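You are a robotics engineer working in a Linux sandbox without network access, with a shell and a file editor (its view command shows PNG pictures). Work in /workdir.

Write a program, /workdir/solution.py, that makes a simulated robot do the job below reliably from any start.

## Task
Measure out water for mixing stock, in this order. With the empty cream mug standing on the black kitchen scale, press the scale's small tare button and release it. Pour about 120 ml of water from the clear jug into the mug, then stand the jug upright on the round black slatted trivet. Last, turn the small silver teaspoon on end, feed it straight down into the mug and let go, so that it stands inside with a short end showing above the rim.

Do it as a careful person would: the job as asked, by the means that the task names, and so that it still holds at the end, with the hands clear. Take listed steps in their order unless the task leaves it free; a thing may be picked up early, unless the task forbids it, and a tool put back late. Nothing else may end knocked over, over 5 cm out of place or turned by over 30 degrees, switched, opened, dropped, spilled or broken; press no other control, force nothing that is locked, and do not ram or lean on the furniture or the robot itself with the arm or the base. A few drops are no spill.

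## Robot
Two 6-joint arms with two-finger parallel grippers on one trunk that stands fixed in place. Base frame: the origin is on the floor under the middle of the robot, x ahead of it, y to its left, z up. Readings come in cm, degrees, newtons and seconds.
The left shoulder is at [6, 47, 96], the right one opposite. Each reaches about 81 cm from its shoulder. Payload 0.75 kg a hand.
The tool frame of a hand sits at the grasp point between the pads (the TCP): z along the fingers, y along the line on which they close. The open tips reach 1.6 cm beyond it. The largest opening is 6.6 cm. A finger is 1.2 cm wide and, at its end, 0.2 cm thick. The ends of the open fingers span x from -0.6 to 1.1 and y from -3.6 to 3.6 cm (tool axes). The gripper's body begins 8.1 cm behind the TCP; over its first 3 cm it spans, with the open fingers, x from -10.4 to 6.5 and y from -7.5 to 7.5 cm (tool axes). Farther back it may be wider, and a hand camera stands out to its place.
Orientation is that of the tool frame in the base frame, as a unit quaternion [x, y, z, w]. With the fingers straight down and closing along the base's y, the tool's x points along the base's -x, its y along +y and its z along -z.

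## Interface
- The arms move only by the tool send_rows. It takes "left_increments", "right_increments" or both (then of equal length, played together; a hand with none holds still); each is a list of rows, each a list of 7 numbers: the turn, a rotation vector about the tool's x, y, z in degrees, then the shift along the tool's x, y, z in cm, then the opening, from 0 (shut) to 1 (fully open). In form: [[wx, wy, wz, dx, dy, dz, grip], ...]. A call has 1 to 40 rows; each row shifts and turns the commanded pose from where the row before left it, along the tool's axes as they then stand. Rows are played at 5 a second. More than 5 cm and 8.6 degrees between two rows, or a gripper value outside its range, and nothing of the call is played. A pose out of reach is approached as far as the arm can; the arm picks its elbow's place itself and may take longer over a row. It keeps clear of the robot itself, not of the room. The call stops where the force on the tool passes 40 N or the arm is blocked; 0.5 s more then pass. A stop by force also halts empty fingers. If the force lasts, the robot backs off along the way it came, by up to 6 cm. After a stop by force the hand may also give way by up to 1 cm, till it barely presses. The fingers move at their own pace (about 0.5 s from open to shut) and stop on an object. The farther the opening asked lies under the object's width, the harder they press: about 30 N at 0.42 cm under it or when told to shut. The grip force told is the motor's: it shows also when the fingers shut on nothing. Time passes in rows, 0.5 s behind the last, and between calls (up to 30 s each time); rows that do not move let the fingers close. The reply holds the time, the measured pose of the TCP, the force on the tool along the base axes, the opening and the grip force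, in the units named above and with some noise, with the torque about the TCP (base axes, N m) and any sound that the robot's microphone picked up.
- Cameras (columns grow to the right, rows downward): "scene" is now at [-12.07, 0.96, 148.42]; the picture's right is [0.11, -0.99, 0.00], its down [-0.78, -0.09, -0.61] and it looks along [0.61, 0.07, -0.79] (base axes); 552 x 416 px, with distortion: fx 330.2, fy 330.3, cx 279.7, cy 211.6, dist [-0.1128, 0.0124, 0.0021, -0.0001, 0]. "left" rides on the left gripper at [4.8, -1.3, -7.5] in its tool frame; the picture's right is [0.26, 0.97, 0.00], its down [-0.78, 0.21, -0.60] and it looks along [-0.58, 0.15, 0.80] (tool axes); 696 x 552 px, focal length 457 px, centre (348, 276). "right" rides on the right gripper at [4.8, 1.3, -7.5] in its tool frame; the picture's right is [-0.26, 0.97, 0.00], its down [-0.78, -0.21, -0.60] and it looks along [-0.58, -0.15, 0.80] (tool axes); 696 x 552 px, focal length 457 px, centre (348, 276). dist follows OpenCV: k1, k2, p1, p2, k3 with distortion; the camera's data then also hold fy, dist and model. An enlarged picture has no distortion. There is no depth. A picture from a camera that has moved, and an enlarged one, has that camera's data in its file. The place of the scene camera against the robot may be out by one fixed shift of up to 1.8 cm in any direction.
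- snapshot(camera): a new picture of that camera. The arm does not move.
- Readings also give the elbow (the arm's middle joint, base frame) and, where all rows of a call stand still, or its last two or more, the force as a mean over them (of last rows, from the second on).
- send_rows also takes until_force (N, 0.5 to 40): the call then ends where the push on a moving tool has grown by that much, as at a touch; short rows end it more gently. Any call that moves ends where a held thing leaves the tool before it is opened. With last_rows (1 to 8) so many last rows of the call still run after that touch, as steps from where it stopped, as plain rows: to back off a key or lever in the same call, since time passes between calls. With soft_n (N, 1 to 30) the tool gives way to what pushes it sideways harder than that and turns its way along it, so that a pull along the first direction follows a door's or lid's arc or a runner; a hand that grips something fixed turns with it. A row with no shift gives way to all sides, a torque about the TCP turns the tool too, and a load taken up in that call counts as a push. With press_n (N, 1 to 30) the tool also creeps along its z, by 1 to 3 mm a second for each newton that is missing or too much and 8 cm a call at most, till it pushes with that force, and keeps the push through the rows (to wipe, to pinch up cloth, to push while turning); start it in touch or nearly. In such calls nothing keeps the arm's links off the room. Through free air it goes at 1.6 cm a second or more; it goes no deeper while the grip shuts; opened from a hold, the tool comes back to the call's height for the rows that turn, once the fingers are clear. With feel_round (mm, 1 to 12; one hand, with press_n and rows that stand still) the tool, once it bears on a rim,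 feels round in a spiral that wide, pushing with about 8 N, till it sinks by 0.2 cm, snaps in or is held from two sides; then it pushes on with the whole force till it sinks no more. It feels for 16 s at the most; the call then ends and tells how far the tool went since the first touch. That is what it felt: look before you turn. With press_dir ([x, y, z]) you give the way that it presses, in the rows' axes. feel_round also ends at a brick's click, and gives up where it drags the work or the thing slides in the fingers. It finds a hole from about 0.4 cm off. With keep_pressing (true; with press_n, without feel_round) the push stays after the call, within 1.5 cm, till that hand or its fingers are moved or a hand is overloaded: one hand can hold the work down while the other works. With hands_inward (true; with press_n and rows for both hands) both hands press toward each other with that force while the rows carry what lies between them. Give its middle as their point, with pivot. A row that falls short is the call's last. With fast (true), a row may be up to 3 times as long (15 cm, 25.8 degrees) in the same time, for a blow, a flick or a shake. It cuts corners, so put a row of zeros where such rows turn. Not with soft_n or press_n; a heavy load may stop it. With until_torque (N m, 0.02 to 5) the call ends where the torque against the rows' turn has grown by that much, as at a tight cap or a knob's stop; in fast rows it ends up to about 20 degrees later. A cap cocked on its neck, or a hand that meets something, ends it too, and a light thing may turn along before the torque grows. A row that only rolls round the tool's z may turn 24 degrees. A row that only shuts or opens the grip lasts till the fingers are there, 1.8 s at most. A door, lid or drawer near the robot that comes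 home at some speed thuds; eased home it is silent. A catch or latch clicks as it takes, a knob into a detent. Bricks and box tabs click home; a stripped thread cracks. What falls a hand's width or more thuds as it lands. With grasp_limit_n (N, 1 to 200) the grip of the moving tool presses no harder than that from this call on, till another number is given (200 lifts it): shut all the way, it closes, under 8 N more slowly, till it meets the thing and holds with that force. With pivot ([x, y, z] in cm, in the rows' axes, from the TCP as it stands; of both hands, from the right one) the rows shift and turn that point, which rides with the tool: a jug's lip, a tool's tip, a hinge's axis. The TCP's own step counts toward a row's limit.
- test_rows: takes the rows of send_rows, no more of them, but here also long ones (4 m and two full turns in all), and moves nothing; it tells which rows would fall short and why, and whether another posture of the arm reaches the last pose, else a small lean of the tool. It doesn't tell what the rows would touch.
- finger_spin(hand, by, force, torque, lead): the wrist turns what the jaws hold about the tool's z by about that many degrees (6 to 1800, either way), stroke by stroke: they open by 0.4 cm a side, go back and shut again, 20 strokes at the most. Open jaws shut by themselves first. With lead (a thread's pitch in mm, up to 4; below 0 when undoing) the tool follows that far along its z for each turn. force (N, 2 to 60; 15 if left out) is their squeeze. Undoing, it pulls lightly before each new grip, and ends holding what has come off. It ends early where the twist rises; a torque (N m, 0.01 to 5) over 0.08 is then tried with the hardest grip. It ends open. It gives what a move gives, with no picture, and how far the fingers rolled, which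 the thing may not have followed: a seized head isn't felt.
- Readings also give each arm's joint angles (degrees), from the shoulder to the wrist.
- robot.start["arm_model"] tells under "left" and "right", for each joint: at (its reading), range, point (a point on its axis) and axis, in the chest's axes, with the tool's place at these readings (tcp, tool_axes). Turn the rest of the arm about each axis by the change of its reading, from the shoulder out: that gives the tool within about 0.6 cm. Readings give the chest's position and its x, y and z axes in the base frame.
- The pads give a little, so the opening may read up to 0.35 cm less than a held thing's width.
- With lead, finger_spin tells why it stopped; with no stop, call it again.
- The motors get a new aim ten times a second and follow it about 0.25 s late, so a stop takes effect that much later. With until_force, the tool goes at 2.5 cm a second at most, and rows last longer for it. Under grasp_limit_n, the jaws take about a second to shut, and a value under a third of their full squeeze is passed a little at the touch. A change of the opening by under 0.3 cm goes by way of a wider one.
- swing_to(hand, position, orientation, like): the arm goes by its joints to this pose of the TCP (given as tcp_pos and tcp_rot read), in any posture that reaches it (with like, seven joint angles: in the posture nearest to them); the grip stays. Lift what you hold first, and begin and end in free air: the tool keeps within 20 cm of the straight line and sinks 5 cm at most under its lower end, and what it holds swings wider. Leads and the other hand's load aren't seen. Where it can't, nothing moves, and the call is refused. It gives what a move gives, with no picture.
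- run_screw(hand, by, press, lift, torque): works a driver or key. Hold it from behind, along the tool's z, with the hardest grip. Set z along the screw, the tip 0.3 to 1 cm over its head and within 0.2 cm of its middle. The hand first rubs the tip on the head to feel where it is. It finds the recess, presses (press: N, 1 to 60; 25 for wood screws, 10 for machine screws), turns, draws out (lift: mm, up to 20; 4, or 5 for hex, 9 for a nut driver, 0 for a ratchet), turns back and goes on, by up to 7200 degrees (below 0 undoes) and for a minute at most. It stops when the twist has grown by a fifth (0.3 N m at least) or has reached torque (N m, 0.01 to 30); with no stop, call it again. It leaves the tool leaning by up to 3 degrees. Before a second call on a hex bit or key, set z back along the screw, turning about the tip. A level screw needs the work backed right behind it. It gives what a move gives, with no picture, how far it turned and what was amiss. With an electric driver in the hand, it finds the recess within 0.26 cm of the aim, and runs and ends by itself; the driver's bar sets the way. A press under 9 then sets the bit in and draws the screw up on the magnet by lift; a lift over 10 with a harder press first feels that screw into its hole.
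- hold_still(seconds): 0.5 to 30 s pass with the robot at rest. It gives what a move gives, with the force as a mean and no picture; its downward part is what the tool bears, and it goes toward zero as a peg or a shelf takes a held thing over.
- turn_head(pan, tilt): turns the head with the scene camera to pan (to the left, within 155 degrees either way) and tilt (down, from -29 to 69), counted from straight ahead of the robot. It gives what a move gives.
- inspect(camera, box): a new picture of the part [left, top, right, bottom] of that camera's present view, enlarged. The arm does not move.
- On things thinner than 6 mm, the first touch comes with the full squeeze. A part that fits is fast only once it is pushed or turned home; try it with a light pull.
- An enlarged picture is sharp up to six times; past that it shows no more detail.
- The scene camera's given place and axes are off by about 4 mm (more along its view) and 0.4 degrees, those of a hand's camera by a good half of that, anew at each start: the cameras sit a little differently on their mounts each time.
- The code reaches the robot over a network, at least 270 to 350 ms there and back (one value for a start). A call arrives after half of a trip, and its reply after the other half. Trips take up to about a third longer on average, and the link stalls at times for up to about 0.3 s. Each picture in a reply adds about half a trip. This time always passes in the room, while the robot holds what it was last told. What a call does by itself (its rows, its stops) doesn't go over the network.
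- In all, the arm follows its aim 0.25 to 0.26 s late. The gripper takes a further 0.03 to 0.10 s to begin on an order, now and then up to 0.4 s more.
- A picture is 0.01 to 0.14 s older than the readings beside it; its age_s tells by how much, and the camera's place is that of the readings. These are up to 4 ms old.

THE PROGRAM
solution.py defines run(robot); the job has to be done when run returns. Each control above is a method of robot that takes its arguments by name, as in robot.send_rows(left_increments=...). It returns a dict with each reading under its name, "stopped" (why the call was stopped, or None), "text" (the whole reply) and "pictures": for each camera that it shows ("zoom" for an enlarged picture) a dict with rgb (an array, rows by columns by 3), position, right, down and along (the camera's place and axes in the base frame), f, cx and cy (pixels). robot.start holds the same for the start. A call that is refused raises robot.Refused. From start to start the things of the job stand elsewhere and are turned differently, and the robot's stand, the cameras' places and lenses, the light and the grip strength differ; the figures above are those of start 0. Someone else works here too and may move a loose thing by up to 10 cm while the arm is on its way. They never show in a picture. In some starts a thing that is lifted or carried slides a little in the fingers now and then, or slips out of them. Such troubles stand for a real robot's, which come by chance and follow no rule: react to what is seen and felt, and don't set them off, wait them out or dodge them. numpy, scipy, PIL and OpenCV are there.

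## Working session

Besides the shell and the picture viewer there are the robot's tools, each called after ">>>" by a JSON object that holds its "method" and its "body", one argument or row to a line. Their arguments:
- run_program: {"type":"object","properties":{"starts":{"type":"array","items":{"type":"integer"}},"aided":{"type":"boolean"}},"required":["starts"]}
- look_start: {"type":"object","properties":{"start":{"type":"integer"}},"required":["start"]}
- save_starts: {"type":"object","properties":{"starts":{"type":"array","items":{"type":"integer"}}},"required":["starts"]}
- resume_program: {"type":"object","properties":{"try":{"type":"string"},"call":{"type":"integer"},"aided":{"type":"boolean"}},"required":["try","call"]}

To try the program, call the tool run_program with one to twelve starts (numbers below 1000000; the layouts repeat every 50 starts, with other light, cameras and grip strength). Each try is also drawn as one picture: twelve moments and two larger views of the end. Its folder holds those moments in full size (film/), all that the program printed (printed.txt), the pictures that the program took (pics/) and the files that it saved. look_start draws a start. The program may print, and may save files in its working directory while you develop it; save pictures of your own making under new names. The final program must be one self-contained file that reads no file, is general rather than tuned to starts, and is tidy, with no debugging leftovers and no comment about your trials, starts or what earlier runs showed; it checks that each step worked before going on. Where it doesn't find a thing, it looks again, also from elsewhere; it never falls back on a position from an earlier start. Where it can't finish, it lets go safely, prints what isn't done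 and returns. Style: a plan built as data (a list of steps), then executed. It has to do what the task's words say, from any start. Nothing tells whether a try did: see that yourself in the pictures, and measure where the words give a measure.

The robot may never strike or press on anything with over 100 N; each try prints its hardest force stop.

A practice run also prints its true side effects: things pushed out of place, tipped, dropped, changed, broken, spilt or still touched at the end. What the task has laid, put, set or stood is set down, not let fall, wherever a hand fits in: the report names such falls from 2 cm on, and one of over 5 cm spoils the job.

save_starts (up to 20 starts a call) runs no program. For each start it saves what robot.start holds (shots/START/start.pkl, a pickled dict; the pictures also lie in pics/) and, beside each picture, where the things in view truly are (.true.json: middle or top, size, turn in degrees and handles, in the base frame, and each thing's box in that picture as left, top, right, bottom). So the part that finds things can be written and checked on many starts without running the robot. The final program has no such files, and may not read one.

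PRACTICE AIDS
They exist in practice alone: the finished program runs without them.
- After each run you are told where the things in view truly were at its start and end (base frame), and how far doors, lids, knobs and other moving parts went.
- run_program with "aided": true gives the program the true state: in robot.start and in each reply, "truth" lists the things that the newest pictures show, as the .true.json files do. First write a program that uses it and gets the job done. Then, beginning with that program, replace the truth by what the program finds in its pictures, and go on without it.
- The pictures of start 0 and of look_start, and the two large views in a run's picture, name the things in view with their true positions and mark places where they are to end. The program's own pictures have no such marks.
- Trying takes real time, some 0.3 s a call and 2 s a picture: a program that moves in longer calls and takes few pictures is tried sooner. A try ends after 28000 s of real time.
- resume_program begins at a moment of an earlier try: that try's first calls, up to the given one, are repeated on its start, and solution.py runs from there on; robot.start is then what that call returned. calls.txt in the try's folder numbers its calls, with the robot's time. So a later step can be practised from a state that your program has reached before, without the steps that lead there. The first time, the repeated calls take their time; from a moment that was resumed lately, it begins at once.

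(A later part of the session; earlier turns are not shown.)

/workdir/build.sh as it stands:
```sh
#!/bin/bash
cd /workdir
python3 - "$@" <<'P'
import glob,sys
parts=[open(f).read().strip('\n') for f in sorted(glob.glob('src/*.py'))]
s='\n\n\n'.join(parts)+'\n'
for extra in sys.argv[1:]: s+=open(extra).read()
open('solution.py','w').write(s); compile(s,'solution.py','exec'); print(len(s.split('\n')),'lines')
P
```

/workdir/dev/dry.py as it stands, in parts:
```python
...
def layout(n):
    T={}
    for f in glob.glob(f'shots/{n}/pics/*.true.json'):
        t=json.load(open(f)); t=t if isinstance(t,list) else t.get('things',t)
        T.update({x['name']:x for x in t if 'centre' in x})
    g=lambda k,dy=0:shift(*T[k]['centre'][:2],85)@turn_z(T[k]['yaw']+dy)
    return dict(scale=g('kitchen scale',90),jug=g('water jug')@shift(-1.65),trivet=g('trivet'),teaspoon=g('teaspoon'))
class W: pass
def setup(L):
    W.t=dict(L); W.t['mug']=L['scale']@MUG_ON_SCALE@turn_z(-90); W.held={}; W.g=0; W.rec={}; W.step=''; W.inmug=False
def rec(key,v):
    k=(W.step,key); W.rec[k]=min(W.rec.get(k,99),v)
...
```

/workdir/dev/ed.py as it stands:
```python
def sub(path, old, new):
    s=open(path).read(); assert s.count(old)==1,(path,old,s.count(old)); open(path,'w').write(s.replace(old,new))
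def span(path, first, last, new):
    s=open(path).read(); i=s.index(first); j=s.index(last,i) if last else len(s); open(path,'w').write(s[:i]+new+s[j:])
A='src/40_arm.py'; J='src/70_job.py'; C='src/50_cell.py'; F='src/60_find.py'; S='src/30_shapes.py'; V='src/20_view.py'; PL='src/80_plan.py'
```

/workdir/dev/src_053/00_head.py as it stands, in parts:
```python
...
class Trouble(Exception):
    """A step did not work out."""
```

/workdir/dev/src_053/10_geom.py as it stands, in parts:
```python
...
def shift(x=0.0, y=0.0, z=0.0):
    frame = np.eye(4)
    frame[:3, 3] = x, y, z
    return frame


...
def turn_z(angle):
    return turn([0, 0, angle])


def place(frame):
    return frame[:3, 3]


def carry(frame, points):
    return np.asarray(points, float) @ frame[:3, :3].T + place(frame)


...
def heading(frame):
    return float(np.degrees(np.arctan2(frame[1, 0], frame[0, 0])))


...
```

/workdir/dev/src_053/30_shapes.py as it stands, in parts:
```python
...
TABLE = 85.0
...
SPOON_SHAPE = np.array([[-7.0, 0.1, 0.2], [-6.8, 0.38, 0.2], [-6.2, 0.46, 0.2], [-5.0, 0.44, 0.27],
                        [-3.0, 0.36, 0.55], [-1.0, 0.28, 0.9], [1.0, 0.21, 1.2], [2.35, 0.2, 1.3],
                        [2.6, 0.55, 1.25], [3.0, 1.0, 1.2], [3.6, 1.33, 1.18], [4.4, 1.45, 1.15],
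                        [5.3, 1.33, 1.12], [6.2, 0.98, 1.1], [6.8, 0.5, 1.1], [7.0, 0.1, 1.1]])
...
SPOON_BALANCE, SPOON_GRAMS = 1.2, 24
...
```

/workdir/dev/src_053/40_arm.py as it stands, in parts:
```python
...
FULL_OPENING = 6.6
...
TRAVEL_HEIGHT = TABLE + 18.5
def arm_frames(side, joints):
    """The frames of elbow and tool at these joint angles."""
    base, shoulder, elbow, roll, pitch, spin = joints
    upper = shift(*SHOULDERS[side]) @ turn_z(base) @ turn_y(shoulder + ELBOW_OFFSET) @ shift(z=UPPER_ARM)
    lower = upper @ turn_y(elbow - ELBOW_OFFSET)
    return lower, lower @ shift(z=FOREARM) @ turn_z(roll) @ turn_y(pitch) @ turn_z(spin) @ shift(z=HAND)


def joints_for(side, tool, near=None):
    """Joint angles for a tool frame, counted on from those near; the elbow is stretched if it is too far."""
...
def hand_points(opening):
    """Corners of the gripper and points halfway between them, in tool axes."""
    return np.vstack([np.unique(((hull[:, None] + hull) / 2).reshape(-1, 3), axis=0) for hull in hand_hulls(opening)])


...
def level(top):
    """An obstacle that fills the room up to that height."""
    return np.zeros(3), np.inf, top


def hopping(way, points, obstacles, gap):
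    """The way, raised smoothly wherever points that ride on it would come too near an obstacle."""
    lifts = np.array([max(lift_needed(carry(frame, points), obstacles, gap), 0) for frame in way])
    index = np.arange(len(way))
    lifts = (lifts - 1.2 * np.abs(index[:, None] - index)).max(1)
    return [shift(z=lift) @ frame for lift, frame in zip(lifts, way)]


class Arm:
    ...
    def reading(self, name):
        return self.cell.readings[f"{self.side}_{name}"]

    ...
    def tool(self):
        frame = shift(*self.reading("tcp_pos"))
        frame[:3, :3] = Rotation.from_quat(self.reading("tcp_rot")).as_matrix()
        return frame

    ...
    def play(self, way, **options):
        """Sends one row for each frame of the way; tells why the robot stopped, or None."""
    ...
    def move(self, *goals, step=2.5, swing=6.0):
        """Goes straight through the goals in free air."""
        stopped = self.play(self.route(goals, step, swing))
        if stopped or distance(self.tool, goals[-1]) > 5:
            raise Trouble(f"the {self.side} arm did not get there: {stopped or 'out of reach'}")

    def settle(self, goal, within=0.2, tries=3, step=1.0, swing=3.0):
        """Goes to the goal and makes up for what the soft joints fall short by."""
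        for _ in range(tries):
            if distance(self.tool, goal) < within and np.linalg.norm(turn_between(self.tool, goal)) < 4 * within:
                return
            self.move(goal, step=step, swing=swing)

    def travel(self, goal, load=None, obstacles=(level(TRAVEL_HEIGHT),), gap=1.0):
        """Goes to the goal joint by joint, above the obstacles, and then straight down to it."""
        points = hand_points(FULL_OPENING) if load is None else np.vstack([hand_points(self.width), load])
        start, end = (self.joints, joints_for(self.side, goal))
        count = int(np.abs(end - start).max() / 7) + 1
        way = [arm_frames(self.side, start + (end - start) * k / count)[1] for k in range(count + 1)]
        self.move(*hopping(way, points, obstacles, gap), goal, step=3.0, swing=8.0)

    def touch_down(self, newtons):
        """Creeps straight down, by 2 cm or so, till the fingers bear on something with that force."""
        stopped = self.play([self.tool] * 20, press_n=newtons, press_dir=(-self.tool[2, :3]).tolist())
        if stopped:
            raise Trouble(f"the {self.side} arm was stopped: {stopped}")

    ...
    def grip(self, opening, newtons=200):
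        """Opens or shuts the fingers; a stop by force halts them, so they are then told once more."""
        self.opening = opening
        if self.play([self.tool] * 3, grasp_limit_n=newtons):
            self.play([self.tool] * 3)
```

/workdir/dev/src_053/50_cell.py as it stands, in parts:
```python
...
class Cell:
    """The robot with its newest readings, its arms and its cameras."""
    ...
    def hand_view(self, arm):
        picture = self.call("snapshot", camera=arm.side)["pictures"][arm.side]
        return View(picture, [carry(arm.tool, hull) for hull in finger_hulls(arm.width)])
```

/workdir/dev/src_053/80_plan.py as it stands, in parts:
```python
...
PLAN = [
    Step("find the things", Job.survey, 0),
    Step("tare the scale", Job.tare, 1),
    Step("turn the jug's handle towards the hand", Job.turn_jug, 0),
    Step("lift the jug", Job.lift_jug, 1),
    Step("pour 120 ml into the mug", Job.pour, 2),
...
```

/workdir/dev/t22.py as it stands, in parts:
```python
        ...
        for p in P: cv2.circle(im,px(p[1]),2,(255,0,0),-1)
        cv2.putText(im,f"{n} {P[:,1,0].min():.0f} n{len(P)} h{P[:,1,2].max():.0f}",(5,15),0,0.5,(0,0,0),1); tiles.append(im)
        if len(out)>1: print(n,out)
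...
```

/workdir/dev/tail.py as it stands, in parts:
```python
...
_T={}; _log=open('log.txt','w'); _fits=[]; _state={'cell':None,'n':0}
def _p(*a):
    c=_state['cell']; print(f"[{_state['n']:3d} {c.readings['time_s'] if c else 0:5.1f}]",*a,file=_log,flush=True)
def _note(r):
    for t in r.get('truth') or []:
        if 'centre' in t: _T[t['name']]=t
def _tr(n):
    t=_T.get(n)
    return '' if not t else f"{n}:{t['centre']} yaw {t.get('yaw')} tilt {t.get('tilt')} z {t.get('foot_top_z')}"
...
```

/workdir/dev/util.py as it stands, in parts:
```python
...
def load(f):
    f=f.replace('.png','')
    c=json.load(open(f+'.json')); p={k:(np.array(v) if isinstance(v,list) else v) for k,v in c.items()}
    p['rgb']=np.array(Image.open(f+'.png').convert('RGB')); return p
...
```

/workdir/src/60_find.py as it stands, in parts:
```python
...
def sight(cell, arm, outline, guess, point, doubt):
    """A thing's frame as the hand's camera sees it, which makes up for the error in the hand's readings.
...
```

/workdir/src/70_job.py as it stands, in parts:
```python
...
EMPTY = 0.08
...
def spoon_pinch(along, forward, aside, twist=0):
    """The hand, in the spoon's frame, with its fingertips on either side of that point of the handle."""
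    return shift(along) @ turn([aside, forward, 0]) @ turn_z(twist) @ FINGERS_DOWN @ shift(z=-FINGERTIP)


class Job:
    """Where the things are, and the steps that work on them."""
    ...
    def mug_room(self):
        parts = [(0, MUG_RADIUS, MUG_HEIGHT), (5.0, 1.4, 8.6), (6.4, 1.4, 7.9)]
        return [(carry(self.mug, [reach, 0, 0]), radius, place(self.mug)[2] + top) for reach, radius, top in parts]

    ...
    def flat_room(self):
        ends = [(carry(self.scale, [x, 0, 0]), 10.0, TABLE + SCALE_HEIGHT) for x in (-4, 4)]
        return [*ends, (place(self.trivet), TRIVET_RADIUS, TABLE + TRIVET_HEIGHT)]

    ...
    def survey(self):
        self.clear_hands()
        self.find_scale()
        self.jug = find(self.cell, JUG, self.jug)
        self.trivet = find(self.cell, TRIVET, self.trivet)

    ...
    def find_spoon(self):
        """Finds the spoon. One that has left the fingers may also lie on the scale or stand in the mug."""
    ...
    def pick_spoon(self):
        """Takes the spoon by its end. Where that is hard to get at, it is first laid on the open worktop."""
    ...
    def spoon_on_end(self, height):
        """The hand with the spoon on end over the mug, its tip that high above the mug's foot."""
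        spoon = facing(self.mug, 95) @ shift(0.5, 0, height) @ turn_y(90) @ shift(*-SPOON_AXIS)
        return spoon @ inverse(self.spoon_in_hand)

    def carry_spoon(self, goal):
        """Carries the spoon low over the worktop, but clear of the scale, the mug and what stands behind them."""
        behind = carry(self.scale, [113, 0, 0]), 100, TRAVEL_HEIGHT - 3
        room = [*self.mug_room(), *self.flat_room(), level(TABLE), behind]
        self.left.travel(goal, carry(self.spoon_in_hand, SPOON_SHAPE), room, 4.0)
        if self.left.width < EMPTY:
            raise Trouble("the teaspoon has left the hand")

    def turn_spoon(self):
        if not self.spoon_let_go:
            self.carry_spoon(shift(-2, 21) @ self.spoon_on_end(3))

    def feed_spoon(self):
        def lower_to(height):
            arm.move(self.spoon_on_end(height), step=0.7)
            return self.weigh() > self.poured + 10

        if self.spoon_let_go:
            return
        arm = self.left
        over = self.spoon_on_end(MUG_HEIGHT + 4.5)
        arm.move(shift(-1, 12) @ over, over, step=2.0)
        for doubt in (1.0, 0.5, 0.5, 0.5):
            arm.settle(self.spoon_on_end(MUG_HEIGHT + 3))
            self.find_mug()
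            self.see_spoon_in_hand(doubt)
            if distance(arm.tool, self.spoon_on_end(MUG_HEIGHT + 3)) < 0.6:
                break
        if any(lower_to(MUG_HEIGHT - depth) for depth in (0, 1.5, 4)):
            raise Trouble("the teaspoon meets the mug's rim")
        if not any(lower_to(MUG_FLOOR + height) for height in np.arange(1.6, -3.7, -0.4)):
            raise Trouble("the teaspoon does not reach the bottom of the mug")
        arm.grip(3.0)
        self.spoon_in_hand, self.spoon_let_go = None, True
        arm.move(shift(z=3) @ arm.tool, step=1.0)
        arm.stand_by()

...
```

```bash
cd /workdir && cat dev/exp4.py; cat > dev/exp5.py <<'E'

VARIANT='V'
def close_variant(arm,v):
    arm.touch_down(4)
    if v=='plain': arm.grip(0)
    if v=='ease': arm.move(shift(z=0.15)@arm.tool); arm.grip(0)
    if v=='two':
        arm.move(shift(z=0.15)@arm.tool); arm.grip(1.4)
        arm.play([arm.tool]*6,press_n=4,press_dir=(-arm.tool[2,:3]).tolist()); arm.grip(0)
    if v=='soft':
        arm.opening=0; arm.play([arm.tool]*6,soft_n=3)
def run(robot):
    _note(robot.start); cell=Cell(robot); _state['cell']=cell; arm=cell.left; arm.opening=2.8
    _p(place(arm.tool),_tr('teaspoon'))
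    try:
        close_variant(arm,VARIANT); cell.hand_view(arm); _p(_tr('teaspoon'))
        arm.move(shift(z=5)@arm.tool,step=0.7); cell.hand_view(arm); _p(_tr('teaspoon'))
    except Trouble as t: _p(t)
    print(open('log.txt').read())
E
sed -i "s/^VARIANT=.*/VARIANT='ease'/" dev/exp5.py; ./build.sh dev/tail.py dev/exp5.py
```

```text
def run(robot):
    _note(robot.start); j=Job(robot); _state['cell']=j.cell; arm=j.left; j.clear_hands(); j.find_scale()
    TRIV=_T['trivet']['centre'][:2]; j.trivet=shift(*TRIV,85); j.jug=shift(*TRIV,86.8)@turn_z(-95)
    j.spoon=find(j.cell,SPOON); j.lift_spoon([SPOON_END],(0,),(0,))
    j.spoon=shift(31.5,39,85)@turn_z(72); j.put_spoon_back(); j.clear_hands()
    rng=np.random.default_rng(0); pinch=spoon_pinch(SPOON_END,0,0)
    spoon=find(j.cell,FALLEN_SPOON,j.spoon); arm.opening=4.5; arm.travel(shift(z=8)@spoon@pinch); arm.settle(shift(z=8)@spoon@pinch)
    spoon=sight(j.cell,arm,spoon_outline,spoon,(SPOON_END,0,0),0.8)
    for k in range(24):
        mode=k%3
        try:
            arm.opening=4.5; arm.settle(shift(z=3)@spoon@pinch,tries=2); spoon=sight(j.cell,arm,spoon_outline,spoon,(SPOON_END,0,0),0.6)
            arm.opening=2.8; arm.settle(shift(z=1.2)@spoon@pinch); arm.touch_down(4)
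            p,f=place(arm.tool),arm.reading('ft_force'); arm.opening=0
            if mode==2: arm.opening=2.8; arm.move(shift(z=0.15)@arm.tool); arm.opening=0
            s=arm.play([arm.tool]*3,grasp_limit_n=[200,6,200][mode]); w=arm.width; d=place(arm.tool)-p
            if mode==1 or s: s=arm.play([arm.tool]*3,grasp_limit_n=200) or s
            w2=arm.width; d2=place(arm.tool)-p; arm.move(shift(z=2.5)@arm.tool,step=0.7)
            print(mode,'z %.2f'%p[2],f,'drag %.2f %.2f'%(np.linalg.norm(d[:2]),np.linalg.norm(d2[:2])),'w',w,w2,arm.width,(s or '')[60:85])
            arm.move(shift(z=0.8)@spoon@pinch); arm.touch_down(4); arm.grip(4.5)
        except Trouble as t: print(mode,t); break
    arm.stand_by()
1449 lines
```

>>> {"method": "resume_program", "body": {
  "try": "053_start319",
  "call": 174,
  "aided": true
}}

```text
start 319: the program ran to its end; ended at 264 s after 6 calls; force stops 0; side effects: none; picture: runs/055_start319/film.png
truly, at the start (base frame, cm): kitchen scale tare button middle [23.6, 1.5, 86.9], slid to -0.0 (shut 0.0, open 0.2); water jug middle [32.4, -19.3, 92.2], turned 87.0 degrees; mug middle [34.0, 5.2, 91.5], turned -90.0 degrees; trivet middle [56.2, -17.2, 85.9], turned 94.0 degrees; teaspoon middle [34.5, 30.2, 85.7], turned 134.0 degrees; kitchen scale middle [32.2, 7.0, 85.9], turned -90.0 degrees
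truly, at the end (base frame, cm): kitchen scale tare button middle [23.6, 1.5, 86.9], slid to -0.0 (shut 0.0, open 0.2); water jug middle [56.5, -17.4, 94.0], turned -95.0 degrees; mug middle [34.0, 5.2, 91.5], turned -90.0 degrees; trivet middle [56.2, -17.2, 85.9], turned 94.0 degrees; teaspoon middle [35.5, 31.1, 85.7], turned 115.0 degrees; kitchen scale middle [32.2, 7.0, 85.9], turned -90.0 degrees; packet drawer middle [47.6, 14.5, 73.7], slid to 0.0 (shut 0.0, open 33.0); heat knob middle [53.0, 45.8, 88.2], turned to -0.0 degrees (shut 0.0, open -250.0); hot plate middle [68.6, 45.8, 88.7], turned -90.0 degrees; cooking pot middle [70.0, 45.0, 97.3], turned -105.0 degrees; shrimp middle [74.3, 48.4, 93.4], turned -87.0 degrees; fork middle [70.7, 2.0, 86.1], turned -82.0 degrees; tomato half middle [80.6, 26.6, 86.1]; red onion wedge middle [80.8, 30.7, 86.0], turned 148.0 degrees; sponge middle [64.0, -55.0, 92.6]
truly, parts that move: kitchen scale tare button slides from 0 (shut) to 2 (open) mm: -0 at the start, -0 to 2 on the way, -0 at the end; heat knob turns from 0 (shut) to -250 (open) degrees: -0 at the start, -0 to -0 on the way, -0 at the end; packet drawer slides from 0 (shut) to 330 (open) mm: 0 at the start, 0 to 0 on the way, 0 at the end
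[  0 253.2] [37.3 26.4 87.6] teaspoon:[34.5, 30.2, 85.7] yaw 134.0 tilt 0 z [85.0, 86.4]
[  1 258.0]   left rows 20 pos [37.44, 26.41, 86.82] F [-0.5, -0.1, 9.2] w 2.77 q [32.6, 13.6, 0.0, 110.8, 1.4, 55.7, 159.6]  
[  2 259.0]   left rows 1 pos [37.43, 26.41, 86.83] F [-4.3, 3.2, 5.4] w 2.77 q [32.6, 13.6, 0.0, 110.8, 1.4, 55.7, 159.6]  
[  3 260.7]   left rows 3 pos [37.43, 26.36, 86.99] F [-1.5, -1.3, 6.7] w 0.0 q [32.5, 13.4, 0.0, 110.7, 1.9, 55.7, 158.9]  
[  4 260.7] teaspoon:[35.7, 30.9, 85.7] yaw 116.0 tilt 2 z [85.0, 86.5]
[  5 263.6]   left rows 8 pos [36.93, 26.76, 90.23] F [-0.1, 0.6, -10.1] w 0.0 q [32.5, 10.6, 0.0, 107.6, 1.5, 64.3, 159.6]  
[  6 263.6] teaspoon:[35.5, 31.1, 85.7] yaw 115.0 tilt 0 z [85.0, 86.4]
```

```bash
cd /workdir && sed -i "s/^VARIANT=.*/VARIANT='plain'/" dev/exp5.py; ./build.sh dev/tail.py dev/exp5.py
```

```text
1449 lines
```

>>> {"method": "resume_program", "body": {
  "try": "053_start319",
  "call": 174,
  "aided": true
}}

```text
start 319: the program ran to its end; ended at 263 s after 5 calls; force stops 0; side effects: teaspoon is still touched; picture: runs/056_start319/film.png
truly, at the start (base frame, cm): kitchen scale tare button middle [23.6, 1.5, 86.9], slid to -0.0 (shut 0.0, open 0.2); water jug middle [32.4, -19.3, 92.2], turned 87.0 degrees; mug middle [34.0, 5.2, 91.5], turned -90.0 degrees; trivet middle [56.2, -17.2, 85.9], turned 94.0 degrees; teaspoon middle [34.5, 30.2, 85.7], turned 134.0 degrees; kitchen scale middle [32.2, 7.0, 85.9], turned -90.0 degrees
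truly, at the end (base frame, cm): kitchen scale tare button middle [23.6, 1.5, 86.9], slid to -0.0 (shut 0.0, open 0.2); water jug middle [56.5, -17.4, 94.0], turned -95.0 degrees; mug middle [34.0, 5.2, 91.5], turned -90.0 degrees; trivet middle [56.2, -17.2, 85.9], turned 94.0 degrees; teaspoon middle [34.7, 31.1, 88.9], turned 124.0 degrees; kitchen scale middle [32.2, 7.0, 85.9], turned -90.0 degrees; packet drawer middle [47.6, 14.5, 73.7], slid to 0.0 (shut 0.0, open 33.0); heat knob middle [53.0, 45.8, 88.2], turned to -0.0 degrees (shut 0.0, open -250.0); hot plate middle [68.6, 45.8, 88.7], turned -90.0 degrees; cooking pot middle [70.0, 45.0, 97.3], turned -105.0 degrees; tomato piece middle [75.5, 44.6, 94.1], turned -105.0 degrees; shrimp middle [74.3, 48.4, 93.4], turned -87.0 degrees; fork middle [70.7, 2.0, 86.1], turned -82.0 degrees; tomato half middle [80.6, 26.6, 86.1]; red onion wedge middle [80.8, 30.7, 86.0], turned 148.0 degrees; sponge middle [64.0, -55.0, 92.6]
truly, parts that move: kitchen scale tare button slides from 0 (shut) to 2 (open) mm: -0 at the start, -0 to -0 on the way, -0 at the end; packet drawer slides from 0 (shut) to 330 (open) mm: 0 at the start, 0 to 0 on the way, 0 at the end; heat knob turns from 0 (shut) to -250 (open) degrees: -0 at the start, -0 to -0 on the way, -0 at the end
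[  0 253.2] [37.3 26.4 87.6] teaspoon:[34.5, 30.2, 85.7] yaw 134.0 tilt 0 z [85.0, 86.4]
[  1 258.0]   left rows 20 pos [37.44, 26.41, 86.82] F [-0.5, -0.1, 9.2] w 2.77 q [32.6, 13.6, 0.0, 110.8, 1.4, 55.7, 159.6]  
[  2 259.6]   left rows 3 pos [37.43, 26.37, 86.78] F [1.9, -2.2, 6.4] w 0.81 q [32.5, 13.6, 0.0, 110.9, 1.7, 55.4, 159.2]  
[  3 259.6] teaspoon:[35.1, 30.6, 85.7] yaw 123.0 tilt 0 z [85.0, 86.4]
[  4 262.6]   left rows 8 pos [36.96, 26.75, 89.97] F [-1.0, 0.0, -10.1] w 0.81 q [32.3, 10.9, 0.0, 107.7, 1.7, 63.8, 159.2]  
[  5 262.6] teaspoon:[34.7, 31.1, 88.9] yaw 124.0 tilt 1 z [88.2, 89.7]
```

```bash
cd /workdir && sed -i "s/^VARIANT=.*/VARIANT='two'/" dev/exp5.py; ./build.sh dev/tail.py dev/exp5.py
```

```text
1449 lines
```

>>> {"method": "resume_program", "body": {
  "try": "053_start319",
  "call": 174,
  "aided": true
}}

```text
start 319: the program ran to its end; ended at 268 s after 8 calls; force stops 0; side effects: teaspoon is still touched; picture: runs/057_start319/film.png
truly, at the start (base frame, cm): kitchen scale tare button middle [23.6, 1.5, 86.9], slid to -0.0 (shut 0.0, open 0.2); water jug middle [32.4, -19.3, 92.2], turned 87.0 degrees; mug middle [34.0, 5.2, 91.5], turned -90.0 degrees; trivet middle [56.2, -17.2, 85.9], turned 94.0 degrees; teaspoon middle [34.5, 30.2, 85.7], turned 134.0 degrees; kitchen scale middle [32.2, 7.0, 85.9], turned -90.0 degrees
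truly, at the end (base frame, cm): kitchen scale tare button middle [23.6, 1.5, 86.9], slid to -0.0 (shut 0.0, open 0.2); water jug middle [56.5, -17.4, 94.0], turned -95.0 degrees; mug middle [34.0, 5.2, 91.5], turned -90.0 degrees; trivet middle [56.2, -17.2, 85.9], turned 94.0 degrees; teaspoon middle [35.0, 31.6, 89.5], turned 124.0 degrees; kitchen scale middle [32.2, 7.0, 85.9], turned -90.0 degrees; packet drawer middle [47.6, 14.5, 73.7], slid to 0.0 (shut 0.0, open 33.0); heat knob middle [53.0, 45.8, 88.2], turned to -0.0 degrees (shut 0.0, open -250.0); hot plate middle [68.6, 45.8, 88.7], turned -90.0 degrees; cooking pot middle [70.0, 45.0, 97.3], turned -105.0 degrees; shrimp middle [74.3, 48.4, 93.4], turned -87.0 degrees; tomato half middle [80.6, 26.6, 86.1]; fork middle [70.7, 2.0, 86.1], turned -82.0 degrees; red onion wedge middle [80.8, 30.7, 86.0], turned 148.0 degrees; sponge middle [64.0, -55.0, 92.6]
truly, parts that move: kitchen scale tare button slides from 0 (shut) to 2 (open) mm: -0 at the start, -0 to -0 on the way, -0 at the end; packet drawer slides from 0 (shut) to 330 (open) mm: 0 at the start, 0 to 0 on the way, 0 at the end; heat knob turns from 0 (shut) to -250 (open) degrees: -0 at the start, -0 to -0 on the way, -0 at the end
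[  0 253.2] [37.3 26.4 87.6] teaspoon:[34.5, 30.2, 85.7] yaw 134.0 tilt 0 z [85.0, 86.4]
[  1 258.0]   left rows 20 pos [37.44, 26.4, 86.82] F [-0.1, -0.4, 9.2] w 2.77 q [32.6, 13.6, 0.0, 110.8, 1.4, 55.7, 159.6]  
[  2 259.0]   left rows 1 pos [37.43, 26.4, 86.83] F [-4.1, 3.1, 5.5] w 2.77 q [32.6, 13.6, 0.0, 110.8, 1.4, 55.7, 159.6]  
[  3 260.7]   left rows 3 pos [37.49, 26.44, 86.8] F [2.8, -1.0, 5.2] w 1.41 q [32.5, 13.7, 0.0, 110.8, 1.6, 55.6, 159.2]  
[  4 262.7]   left rows 6 pos [37.5, 26.47, 86.76] F [1.0, -1.1, 6.8] w 1.41 q [32.5, 13.6, 0.0, 110.9, 1.5, 55.4, 159.2]  
[  5 264.3]   left rows 3 pos [37.45, 26.46, 86.8] F [-2.8, 1.0, 2.8] w 0.15 q [32.5, 13.6, 0.0, 110.9, 1.5, 55.6, 159.5]  
[  6 264.3] teaspoon:[35.4, 31.0, 86.1] yaw 124.0 tilt 88 z [84.1, 88.1]
[  7 267.2]   left rows 8 pos [36.92, 26.85, 90.27] F [-1.8, 0.5, -9.6] w 0.15 q [32.4, 10.5, 0.0, 107.7, 1.5, 64.2, 159.6]  
[  8 267.2] teaspoon:[35.0, 31.6, 89.5] yaw 124.0 tilt 89 z [87.6, 91.4]
```

```bash
cd /workdir && cat runs/052_start220/printed.txt; grep -l "stopped in row" runs/0{32,37,39,43,44,45,46,47,48,49,50,51}_*/log.txt 2>/dev/null | head -40 | while read f; do grep -H "stopped in row" $f | grep -v "left the tool" | sed -E 's/ q \[[^]]*\]//' | cut -c1-260; done
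```

```text
0 z 86.71 [-1.4, 1.7, 18.6] drag 0.43 0.51 w 1.29 0.77 0.77 ts limit at 56 N (the rea
1 z 86.73 [2.2, -2.2, 10.8] drag 0.29 0.21 w 2.09 0.77 0.77 
2 z 86.70 [-0.5, 0.7, 14.1] drag 0.31 0.31 w 0.78 0.78 0.78 
0 z 86.71 [-0.2, 0.0, 14.7] drag 0.22 0.22 w 0.78 0.78 0.78 
1 z 86.72 [0.1, -0.7, 11.6] drag 0.24 0.28 w 2.28 0.78 0.78 
2 z 86.69 [-1.6, 2.1, 14.5] drag 0.02 0.02 w 0.78 0.78 0.78 
0 z 86.67 [-3.9, 1.9, 12.0] drag 0.07 0.06 w 0.99 0.82 0.82 ts limit at 40 N (the rea
1 z 86.67 [-4.0, 1.5, 8.8] drag 0.12 0.12 w 0.85 0.85 0.85 
2 z 86.69 [2.3, -2.0, 11.2] drag 0.04 0.04 w 0.83 0.83 0.83 
0 z 86.72 [1.6, -1.6, 14.3] drag 0.14 0.14 w 0.8 0.8 0.78 
1 z 86.74 [0.2, 1.3, 12.1] drag 0.33 0.25 w 2.12 0.8 0.78 
2 z 86.72 [-3.2, 2.3, 8.8] drag 0.06 0.06 w 0.83 0.83 0.82 
0 z 86.70 [-4.2, 2.1, 8.3] drag 0.05 0.05 w 0.82 0.82 0.82 
1 z 86.71 [1.3, 0.7, 10.8] drag 0.30 0.23 w 2.01 0.83 0.83 
2 z 86.72 [-2.5, 1.1, 7.8] drag 0.13 0.13 w 0.83 0.83 0.83 
0 z 86.74 [4.7, -1.0, 11.6] drag 0.21 0.21 w 0.82 0.82 0.82 
1 z 86.69 [-1.6, 1.0, 9.0] drag 0.04 0.02 w 0.92 0.83 0.83 
2 z 86.72 [1.2, -0.5, 11.4] drag 0.06 0.06 w 0.82 0.82 0.82 
0 z 86.74 [0.5, 0.8, 11.7] drag 0.13 0.13 w 0.82 0.82 0.82 
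1 z 86.73 [-0.3, 1.2, 8.6] drag 0.30 0.21 w 1.89 0.82 0.82 
2 z 86.70 [1.8, -0.6, 9.8] drag 0.18 0.18 w 0.82 0.82 0.82 
0 z 86.71 [-3.5, 2.8, 9.8] drag 0.04 0.04 w 0.78 0.78 0.78 
1 z 86.73 [-0.1, 0.8, 8.4] drag 0.13 0.10 w 2.04 0.78 0.78 
2 z 86.70 [0.9, -0.9, 9.5] drag 0.03 0.03 w 0.78 0.78 0.85 
runs/037_start150/log.txt:[180 255.6]   left rows 3 pos [25.91, 44.56, 86.62] F [0.5, 0.6, -1.1] w 1.8 stopped in row 1 (left hand): the force on the tool passed its limit at 40 N (the readings are from after the stop); the commanded pose is now the measured o
runs/043_start220/log.txt:[152 204.4]   left rows 3 pos [24.67, 39.45, 86.69] F [-2.2, 3.1, 3.5] w 0.82 stopped in row 1 (left hand): the force on the tool passed its limit at 40 N (the readings are from after the stop); the commanded pose is now the measured 
runs/050_start220/log.txt:[ 67 417.8]   left rows 3 pos [30.98, 34.11, 86.69] F [-0.8, -0.7, -2.8] w 0.82 stopped in row 1 (left hand): the force on the tool passed its limit at 49 N (the readings are from after the stop); the commanded pose is now the measure
runs/050_start220/log.txt:[107 478.5]   left rows 3 pos [27.92, 33.66, 86.71] F [-1.0, -1.4, -0.1] w 1.07 stopped in row 1 (left hand): the force on the tool passed its limit at 53 N (the readings are from after the stop); the commanded pose is now the measure
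```

```bash
cd /workdir && python3 - <<'E'
exec(open('dev/ed.py').read())
span(A,"    def travel(self","    def touch_down",'''    def arc(self, goal):
        """The tool's frames on the way to the goal when all joints turn evenly."""
        start, end = self.joints, joints_for(self.side, goal)
        count = int(np.abs(end - start).max() / 7) + 1
        return [arm_frames(self.side, start + (end - start) * k / count)[1] for k in range(count + 1)]

    def travel(self, goal):
        """Goes to the goal joint by joint, above all things, and then straight down to it."""
        way = hopping(self.arc(goal), hand_points(FULL_OPENING), [level(TRAVEL_HEIGHT)], 1.0)
        self.move(*way, goal, step=3.0, swing=8.0)

''')
span(J,"    def carry_spoon(self","    def feed_spoon",'''    def carry_spoon(self, goal):
        """Carries the spoon low and straight to its goal, where it ends its turn, so it stays over the worktop."""
        arm, way = self.left, self.left.arc(goal)
        middles = np.array([carry(tool @ self.spoon_in_hand, [SPOON_BALANCE, 0, 0]) for tool in way])
        shares = np.minimum(np.linspace(0, 3, len(way)), 1)
        wanted = middles[0] + np.outer(shares, middles[-1] - middles[0])
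        way = [shift(*change[:2]) @ tool for change, tool in zip(wanted - middles, way)]
        points = np.vstack([hand_points(arm.width), carry(self.spoon_in_hand, SPOON_SHAPE)])
        behind = carry(self.scale, [113, 0, 0]), 100, TRAVEL_HEIGHT - 3
        room = [*self.mug_room(), *self.flat_room(), level(TABLE), behind]
        arm.move(*hopping(way, points, room, 4.0), goal, step=3.0, swing=8.0)
        if arm.width < EMPTY:
            raise Trouble("the teaspoon has left the hand")

    def turn_spoon(self):
        if not self.spoon_let_go:
            self.carry_spoon(shift(0.5, 21) @ self.spoon_on_end(3))

''')
sub(J,"arm.move(shift(-1, 12) @ over, over, step=2.0)","arm.move(shift(0, 12) @ over, over, step=2.0)")
s=open('dev/t22.py').read()
s=s.replace('''f"{n} {P[:,1,0].min():.0f} n{len(P)} h{P[:,1,2].max():.0f}"''','''f"{n} {P[:,1,0].min():.0f} n{len(P)} h{P[P[:,1,1]>20][:,:,2].min(1).max():.0f} x{H[...,0].max():.0f}"''')
open('dev/t22.py','w').write(s)
E
OMP_NUM_THREADS=1 python3 dev/t22.py; OMP_NUM_THREADS=1 python3 dev/dry.py 0 2; nproc
```

```text
100 runs 0 failed 0 tight
2
```

View /tmp/p.png

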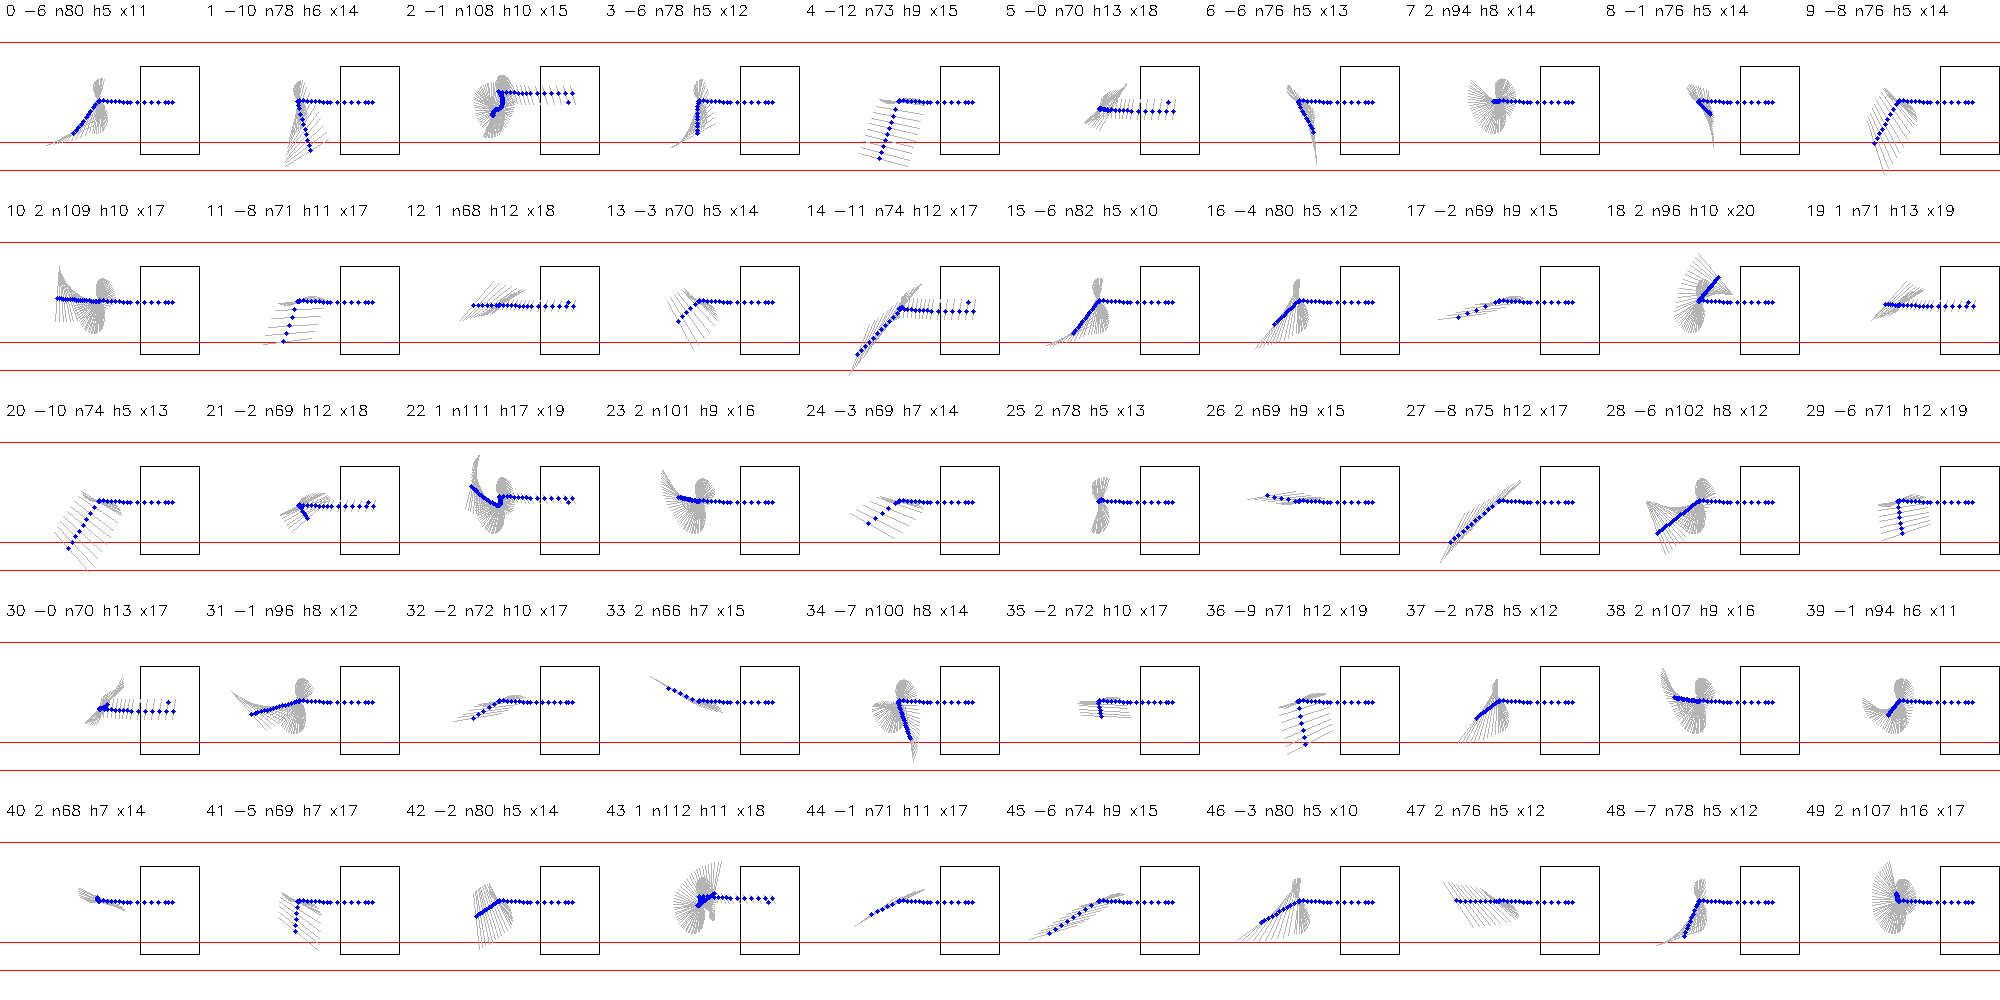

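```bash
cd /workdir && cat > dev/t24.py <<'E'
import sys
exec(open('dev/t22.py').read().split("if __name__=='__main__':\n    from multi")[0])
def others(n):
    T={}
    for f in glob.glob(f'shots/{n}/pics/*.true.json'):
        t=json.load(open(f)); t=t if isinstance(t,list) else t.get('things',t)
        T.update({x['name']:x for x in t if 'centre' in x})
    return T
if __name__=='__main__':
    for n in range(50):
        T=others(n); s=np.array(T['kitchen scale']['centre'])
        print(n,{k:((np.array(T[k]['centre'])-s)[:2].round(0).tolist(),T[k]['size'],T[k].get('yaw'),T[k].get('foot_top_z',[0,0])[1]) for k in('cooking pot','hot plate','heat knob') if k in T})
E
OMP_NUM_THREADS=1 python3 dev/t24.py | cut -c1-250
```

```text
Traceback (most recent call last):
  File "/workdir/dev/t24.py", line 12, in <module>
    print(n,{k:((np.array(T[k]['centre'])-s)[:2].round(0).tolist(),T[k]['size'],T[k].get('yaw'),T[k].get('foot_top_z',[0,0])[1]) for k in('cooking pot','hot plate','heat knob') if k in T})
                                                                   ~~~~^^^^^^^^
KeyError: 'size'
```

```bash
cd /workdir && sed -i "s/T\[k\]\['size'\]/T[k].get('size')/" dev/t24.py; OMP_NUM_THREADS=1 python3 dev/t24.py | cut -c1-250
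```

```text
0 {'heat knob': ([14.0, 30.0], None, None, 0)}
1 {}
2 {}
3 {'heat knob': ([14.0, 35.0], None, None, 0)}
4 {}
5 {}
6 {}
7 {}
8 {}
9 {}
10 {}
11 {'heat knob': ([14.0, 30.0], None, None, 0)}
12 {'heat knob': ([14.0, 42.0], None, None, 0)}
13 {}
14 {'heat knob': ([14.0, 29.0], None, None, 0)}
15 {}
16 {'heat knob': ([14.0, 30.0], None, None, 0)}
17 {'heat knob': ([14.0, 32.0], None, None, 0)}
18 {}
19 {}
20 {}
21 {}
22 {}
23 {}
24 {'heat knob': ([14.0, 33.0], None, None, 0)}
25 {}
26 {}
27 {}
28 {'heat knob': ([14.0, 31.0], None, None, 0)}
29 {'cooking pot': ([31.0, 33.0], [32.3, 24.4, 9.8], -105.0, 102.2), 'heat knob': ([14.0, 34.0], None, None, 0)}
30 {}
31 {'heat knob': ([14.0, 34.0], None, None, 0)}
32 {}
33 {}
34 {'heat knob': ([14.0, 30.0], None, None, 0)}
35 {'heat knob': ([14.0, 29.0], None, None, 0)}
36 {'heat knob': ([14.0, 32.0], None, None, 0)}
37 {'heat knob': ([17.0, 39.0], None, None, 0)}
38 {}
39 {'heat knob': ([14.0, 32.0], None, None, 0)}
40 {}
41 {'cooking pot': ([28.0, 38.0], [32.3, 24.4, 9.8], -105.0, 102.2), 'heat knob': ([11.0, 39.0], None, None, 0)}
42 {'cooking pot': ([31.0, 35.0], [32.3, 24.4, 9.8], -105.0, 102.2), 'heat knob': ([14.0, 36.0], None, None, 0)}
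43 {}
44 {'heat knob': ([14.0, 33.0], None, None, 0)}
45 {'heat knob': ([14.0, 30.0], None, None, 0)}
46 {}
47 {}
48 {'heat knob': ([19.0, 39.0], None, None, 0)}
49 {'heat knob': ([14.0, 30.0], None, None, 0)}
```

```bash
cd /workdir && cat > dev/t25.py <<'E'
import sys
exec(open('dev/t22.py').read().split("if __name__=='__main__':\n    from multi")[0])
def trial(a):
    n,x,y=a
    def ts(self): self.carry_spoon(shift(x,y)@self.spoon_on_end(3))
    PLAN[8]=PLAN[8]._replace(action=ts)
    W.path=[];W.hand=[];W.k=[]
    L=layout(n); setup(L); j=Job(None); j.survey(); j.poured=120; j.jug=shift(z=1.8)@L['trivet']; W.t['jug']=j.jug
    W.step='find'; j.find_spoon(); j.pick_spoon(); W.step='turn the tea'; W.path=[]; W.hand=[]; ts(j)
    P,H=np.array(W.path),np.array(W.hand); low=P[:,:,2].min(1)
    return low.max(),low.mean(),H[...,0].max(),min(v for k,v in W.rec.items() if k[1]=='limit'),min(v for k,v in W.rec.items() if k[1]=='reach')
if __name__=='__main__':
    from multiprocessing import Pool
    for x,y in((-2,21),(-1,21),(0.5,21),(-1,24)):
        R=np.array(Pool().map(trial,[(n,x,y) for n in range(50)]))
        print(x,y,'hmax',np.percentile(R[:,0],[50,90,100]),'hmean',np.percentile(R[:,1],[50,90,100]),'x',np.percentile(R[:,2],[50,90,100]),R[:,3].min(),R[:,4].min())
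E
time OMP_NUM_THREADS=1 python3 dev/t25.py
```

```text
-2 21 hmax [ 7.  12.5 18. ] hmean [4.6 8.1 8.8] x [13.  16.9 20. ] 8.513455354784952 2.1416466792068434
-1 21 hmax [ 7.7 12.8 18. ] hmean [5.  8.7 9. ] x [13.9 17.3 20. ] 8.513455354784952 2.1416466792068434
0.5 21 hmax [ 8.4 13.6 18. ] hmean [ 6.3  9.4 10.1] x [15.1 17.8 20. ] 8.513455354784952 2.1416466792068434
-1 24 hmax [ 7.4 12.8 18. ] hmean [4.7 8.4 8.6] x [14.  17.4 20. ] 8.513455354784952 2.1416466792068434
real	0m24.041s
user	0m45.196s
sys	0m0.169s
```

```bash
cd /workdir && python3 - <<'E'
exec(open('dev/ed.py').read())
sub(J,"shift(0.5, 21) @ self.spoon_on_end(3)","shift(0, 21) @ self.spoon_on_end(3)")
E
cat > dev/exp6.py <<'E'

KEEP=False
def run(robot):
    _note(robot.start); j=Job(robot); _state['cell']=j.cell; arm=j.left
    spoon=shift(*_T['teaspoon']['centre'][:2],85)@turn_z(_T['teaspoon']['yaw'])
    rng=np.random.default_rng(int(abs(place(spoon)[1]*10))); first=True
    for block in range(2):
        aside,forward=(4,-4)[block],float(rng.choice([-3,3]))
        cells=list(product(('plain','ease','limit'),(-5.1,-4.4)))
        for k in rng.permutation(6):
            mode,along=cells[k]; pinch=spoon_pinch(along,forward,aside)
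            try:
                arm.opening=4.5
                if first:
                    arm.travel(shift(z=8)@spoon@pinch); arm.settle(shift(z=8)@spoon@pinch)
                    spoon=sight(j.cell,arm,spoon_outline,spoon,(along,0,0),0.8); first=False
                arm.settle(shift(z=3)@spoon@pinch,tries=2); seen=sight(j.cell,arm,spoon_outline,spoon,(along,0,0),0.6)
                pt=carry(seen,[along,0,0]); spoon=shift(*pt)@turn_z(heading(seen))@shift(-along)
                if _T['teaspoon'].get('tilt',0)>30: print('flipped'); return
                arm.opening=2.8; arm.settle(shift(z=1.2)@spoon@pinch); arm.touch_down(4)
                z,f=place(arm.tool)[2],arm.reading('ft_force')[2]
                if mode=='ease': arm.move(shift(z=0.15)@arm.tool)
                arm.opening=0; s=arm.play([arm.tool]*3,grasp_limit_n=15 if mode=='limit' else 200); w=arm.width
                if mode=='limit' or s: s=arm.play([arm.tool]*3,grasp_limit_n=200) or s
                print('R',mode,along,aside,forward,'F',f,'dz %.2f'%(place(arm.tool)[2]-z),'w',w,arm.width,(s or '-')[30:75])
                arm.grip(3.0); arm.move(shift(z=1)@arm.tool)
            except Trouble as t: print(mode,t); return
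E
./build.sh dev/tail.py dev/exp6.py
```

```text
1466 lines
```

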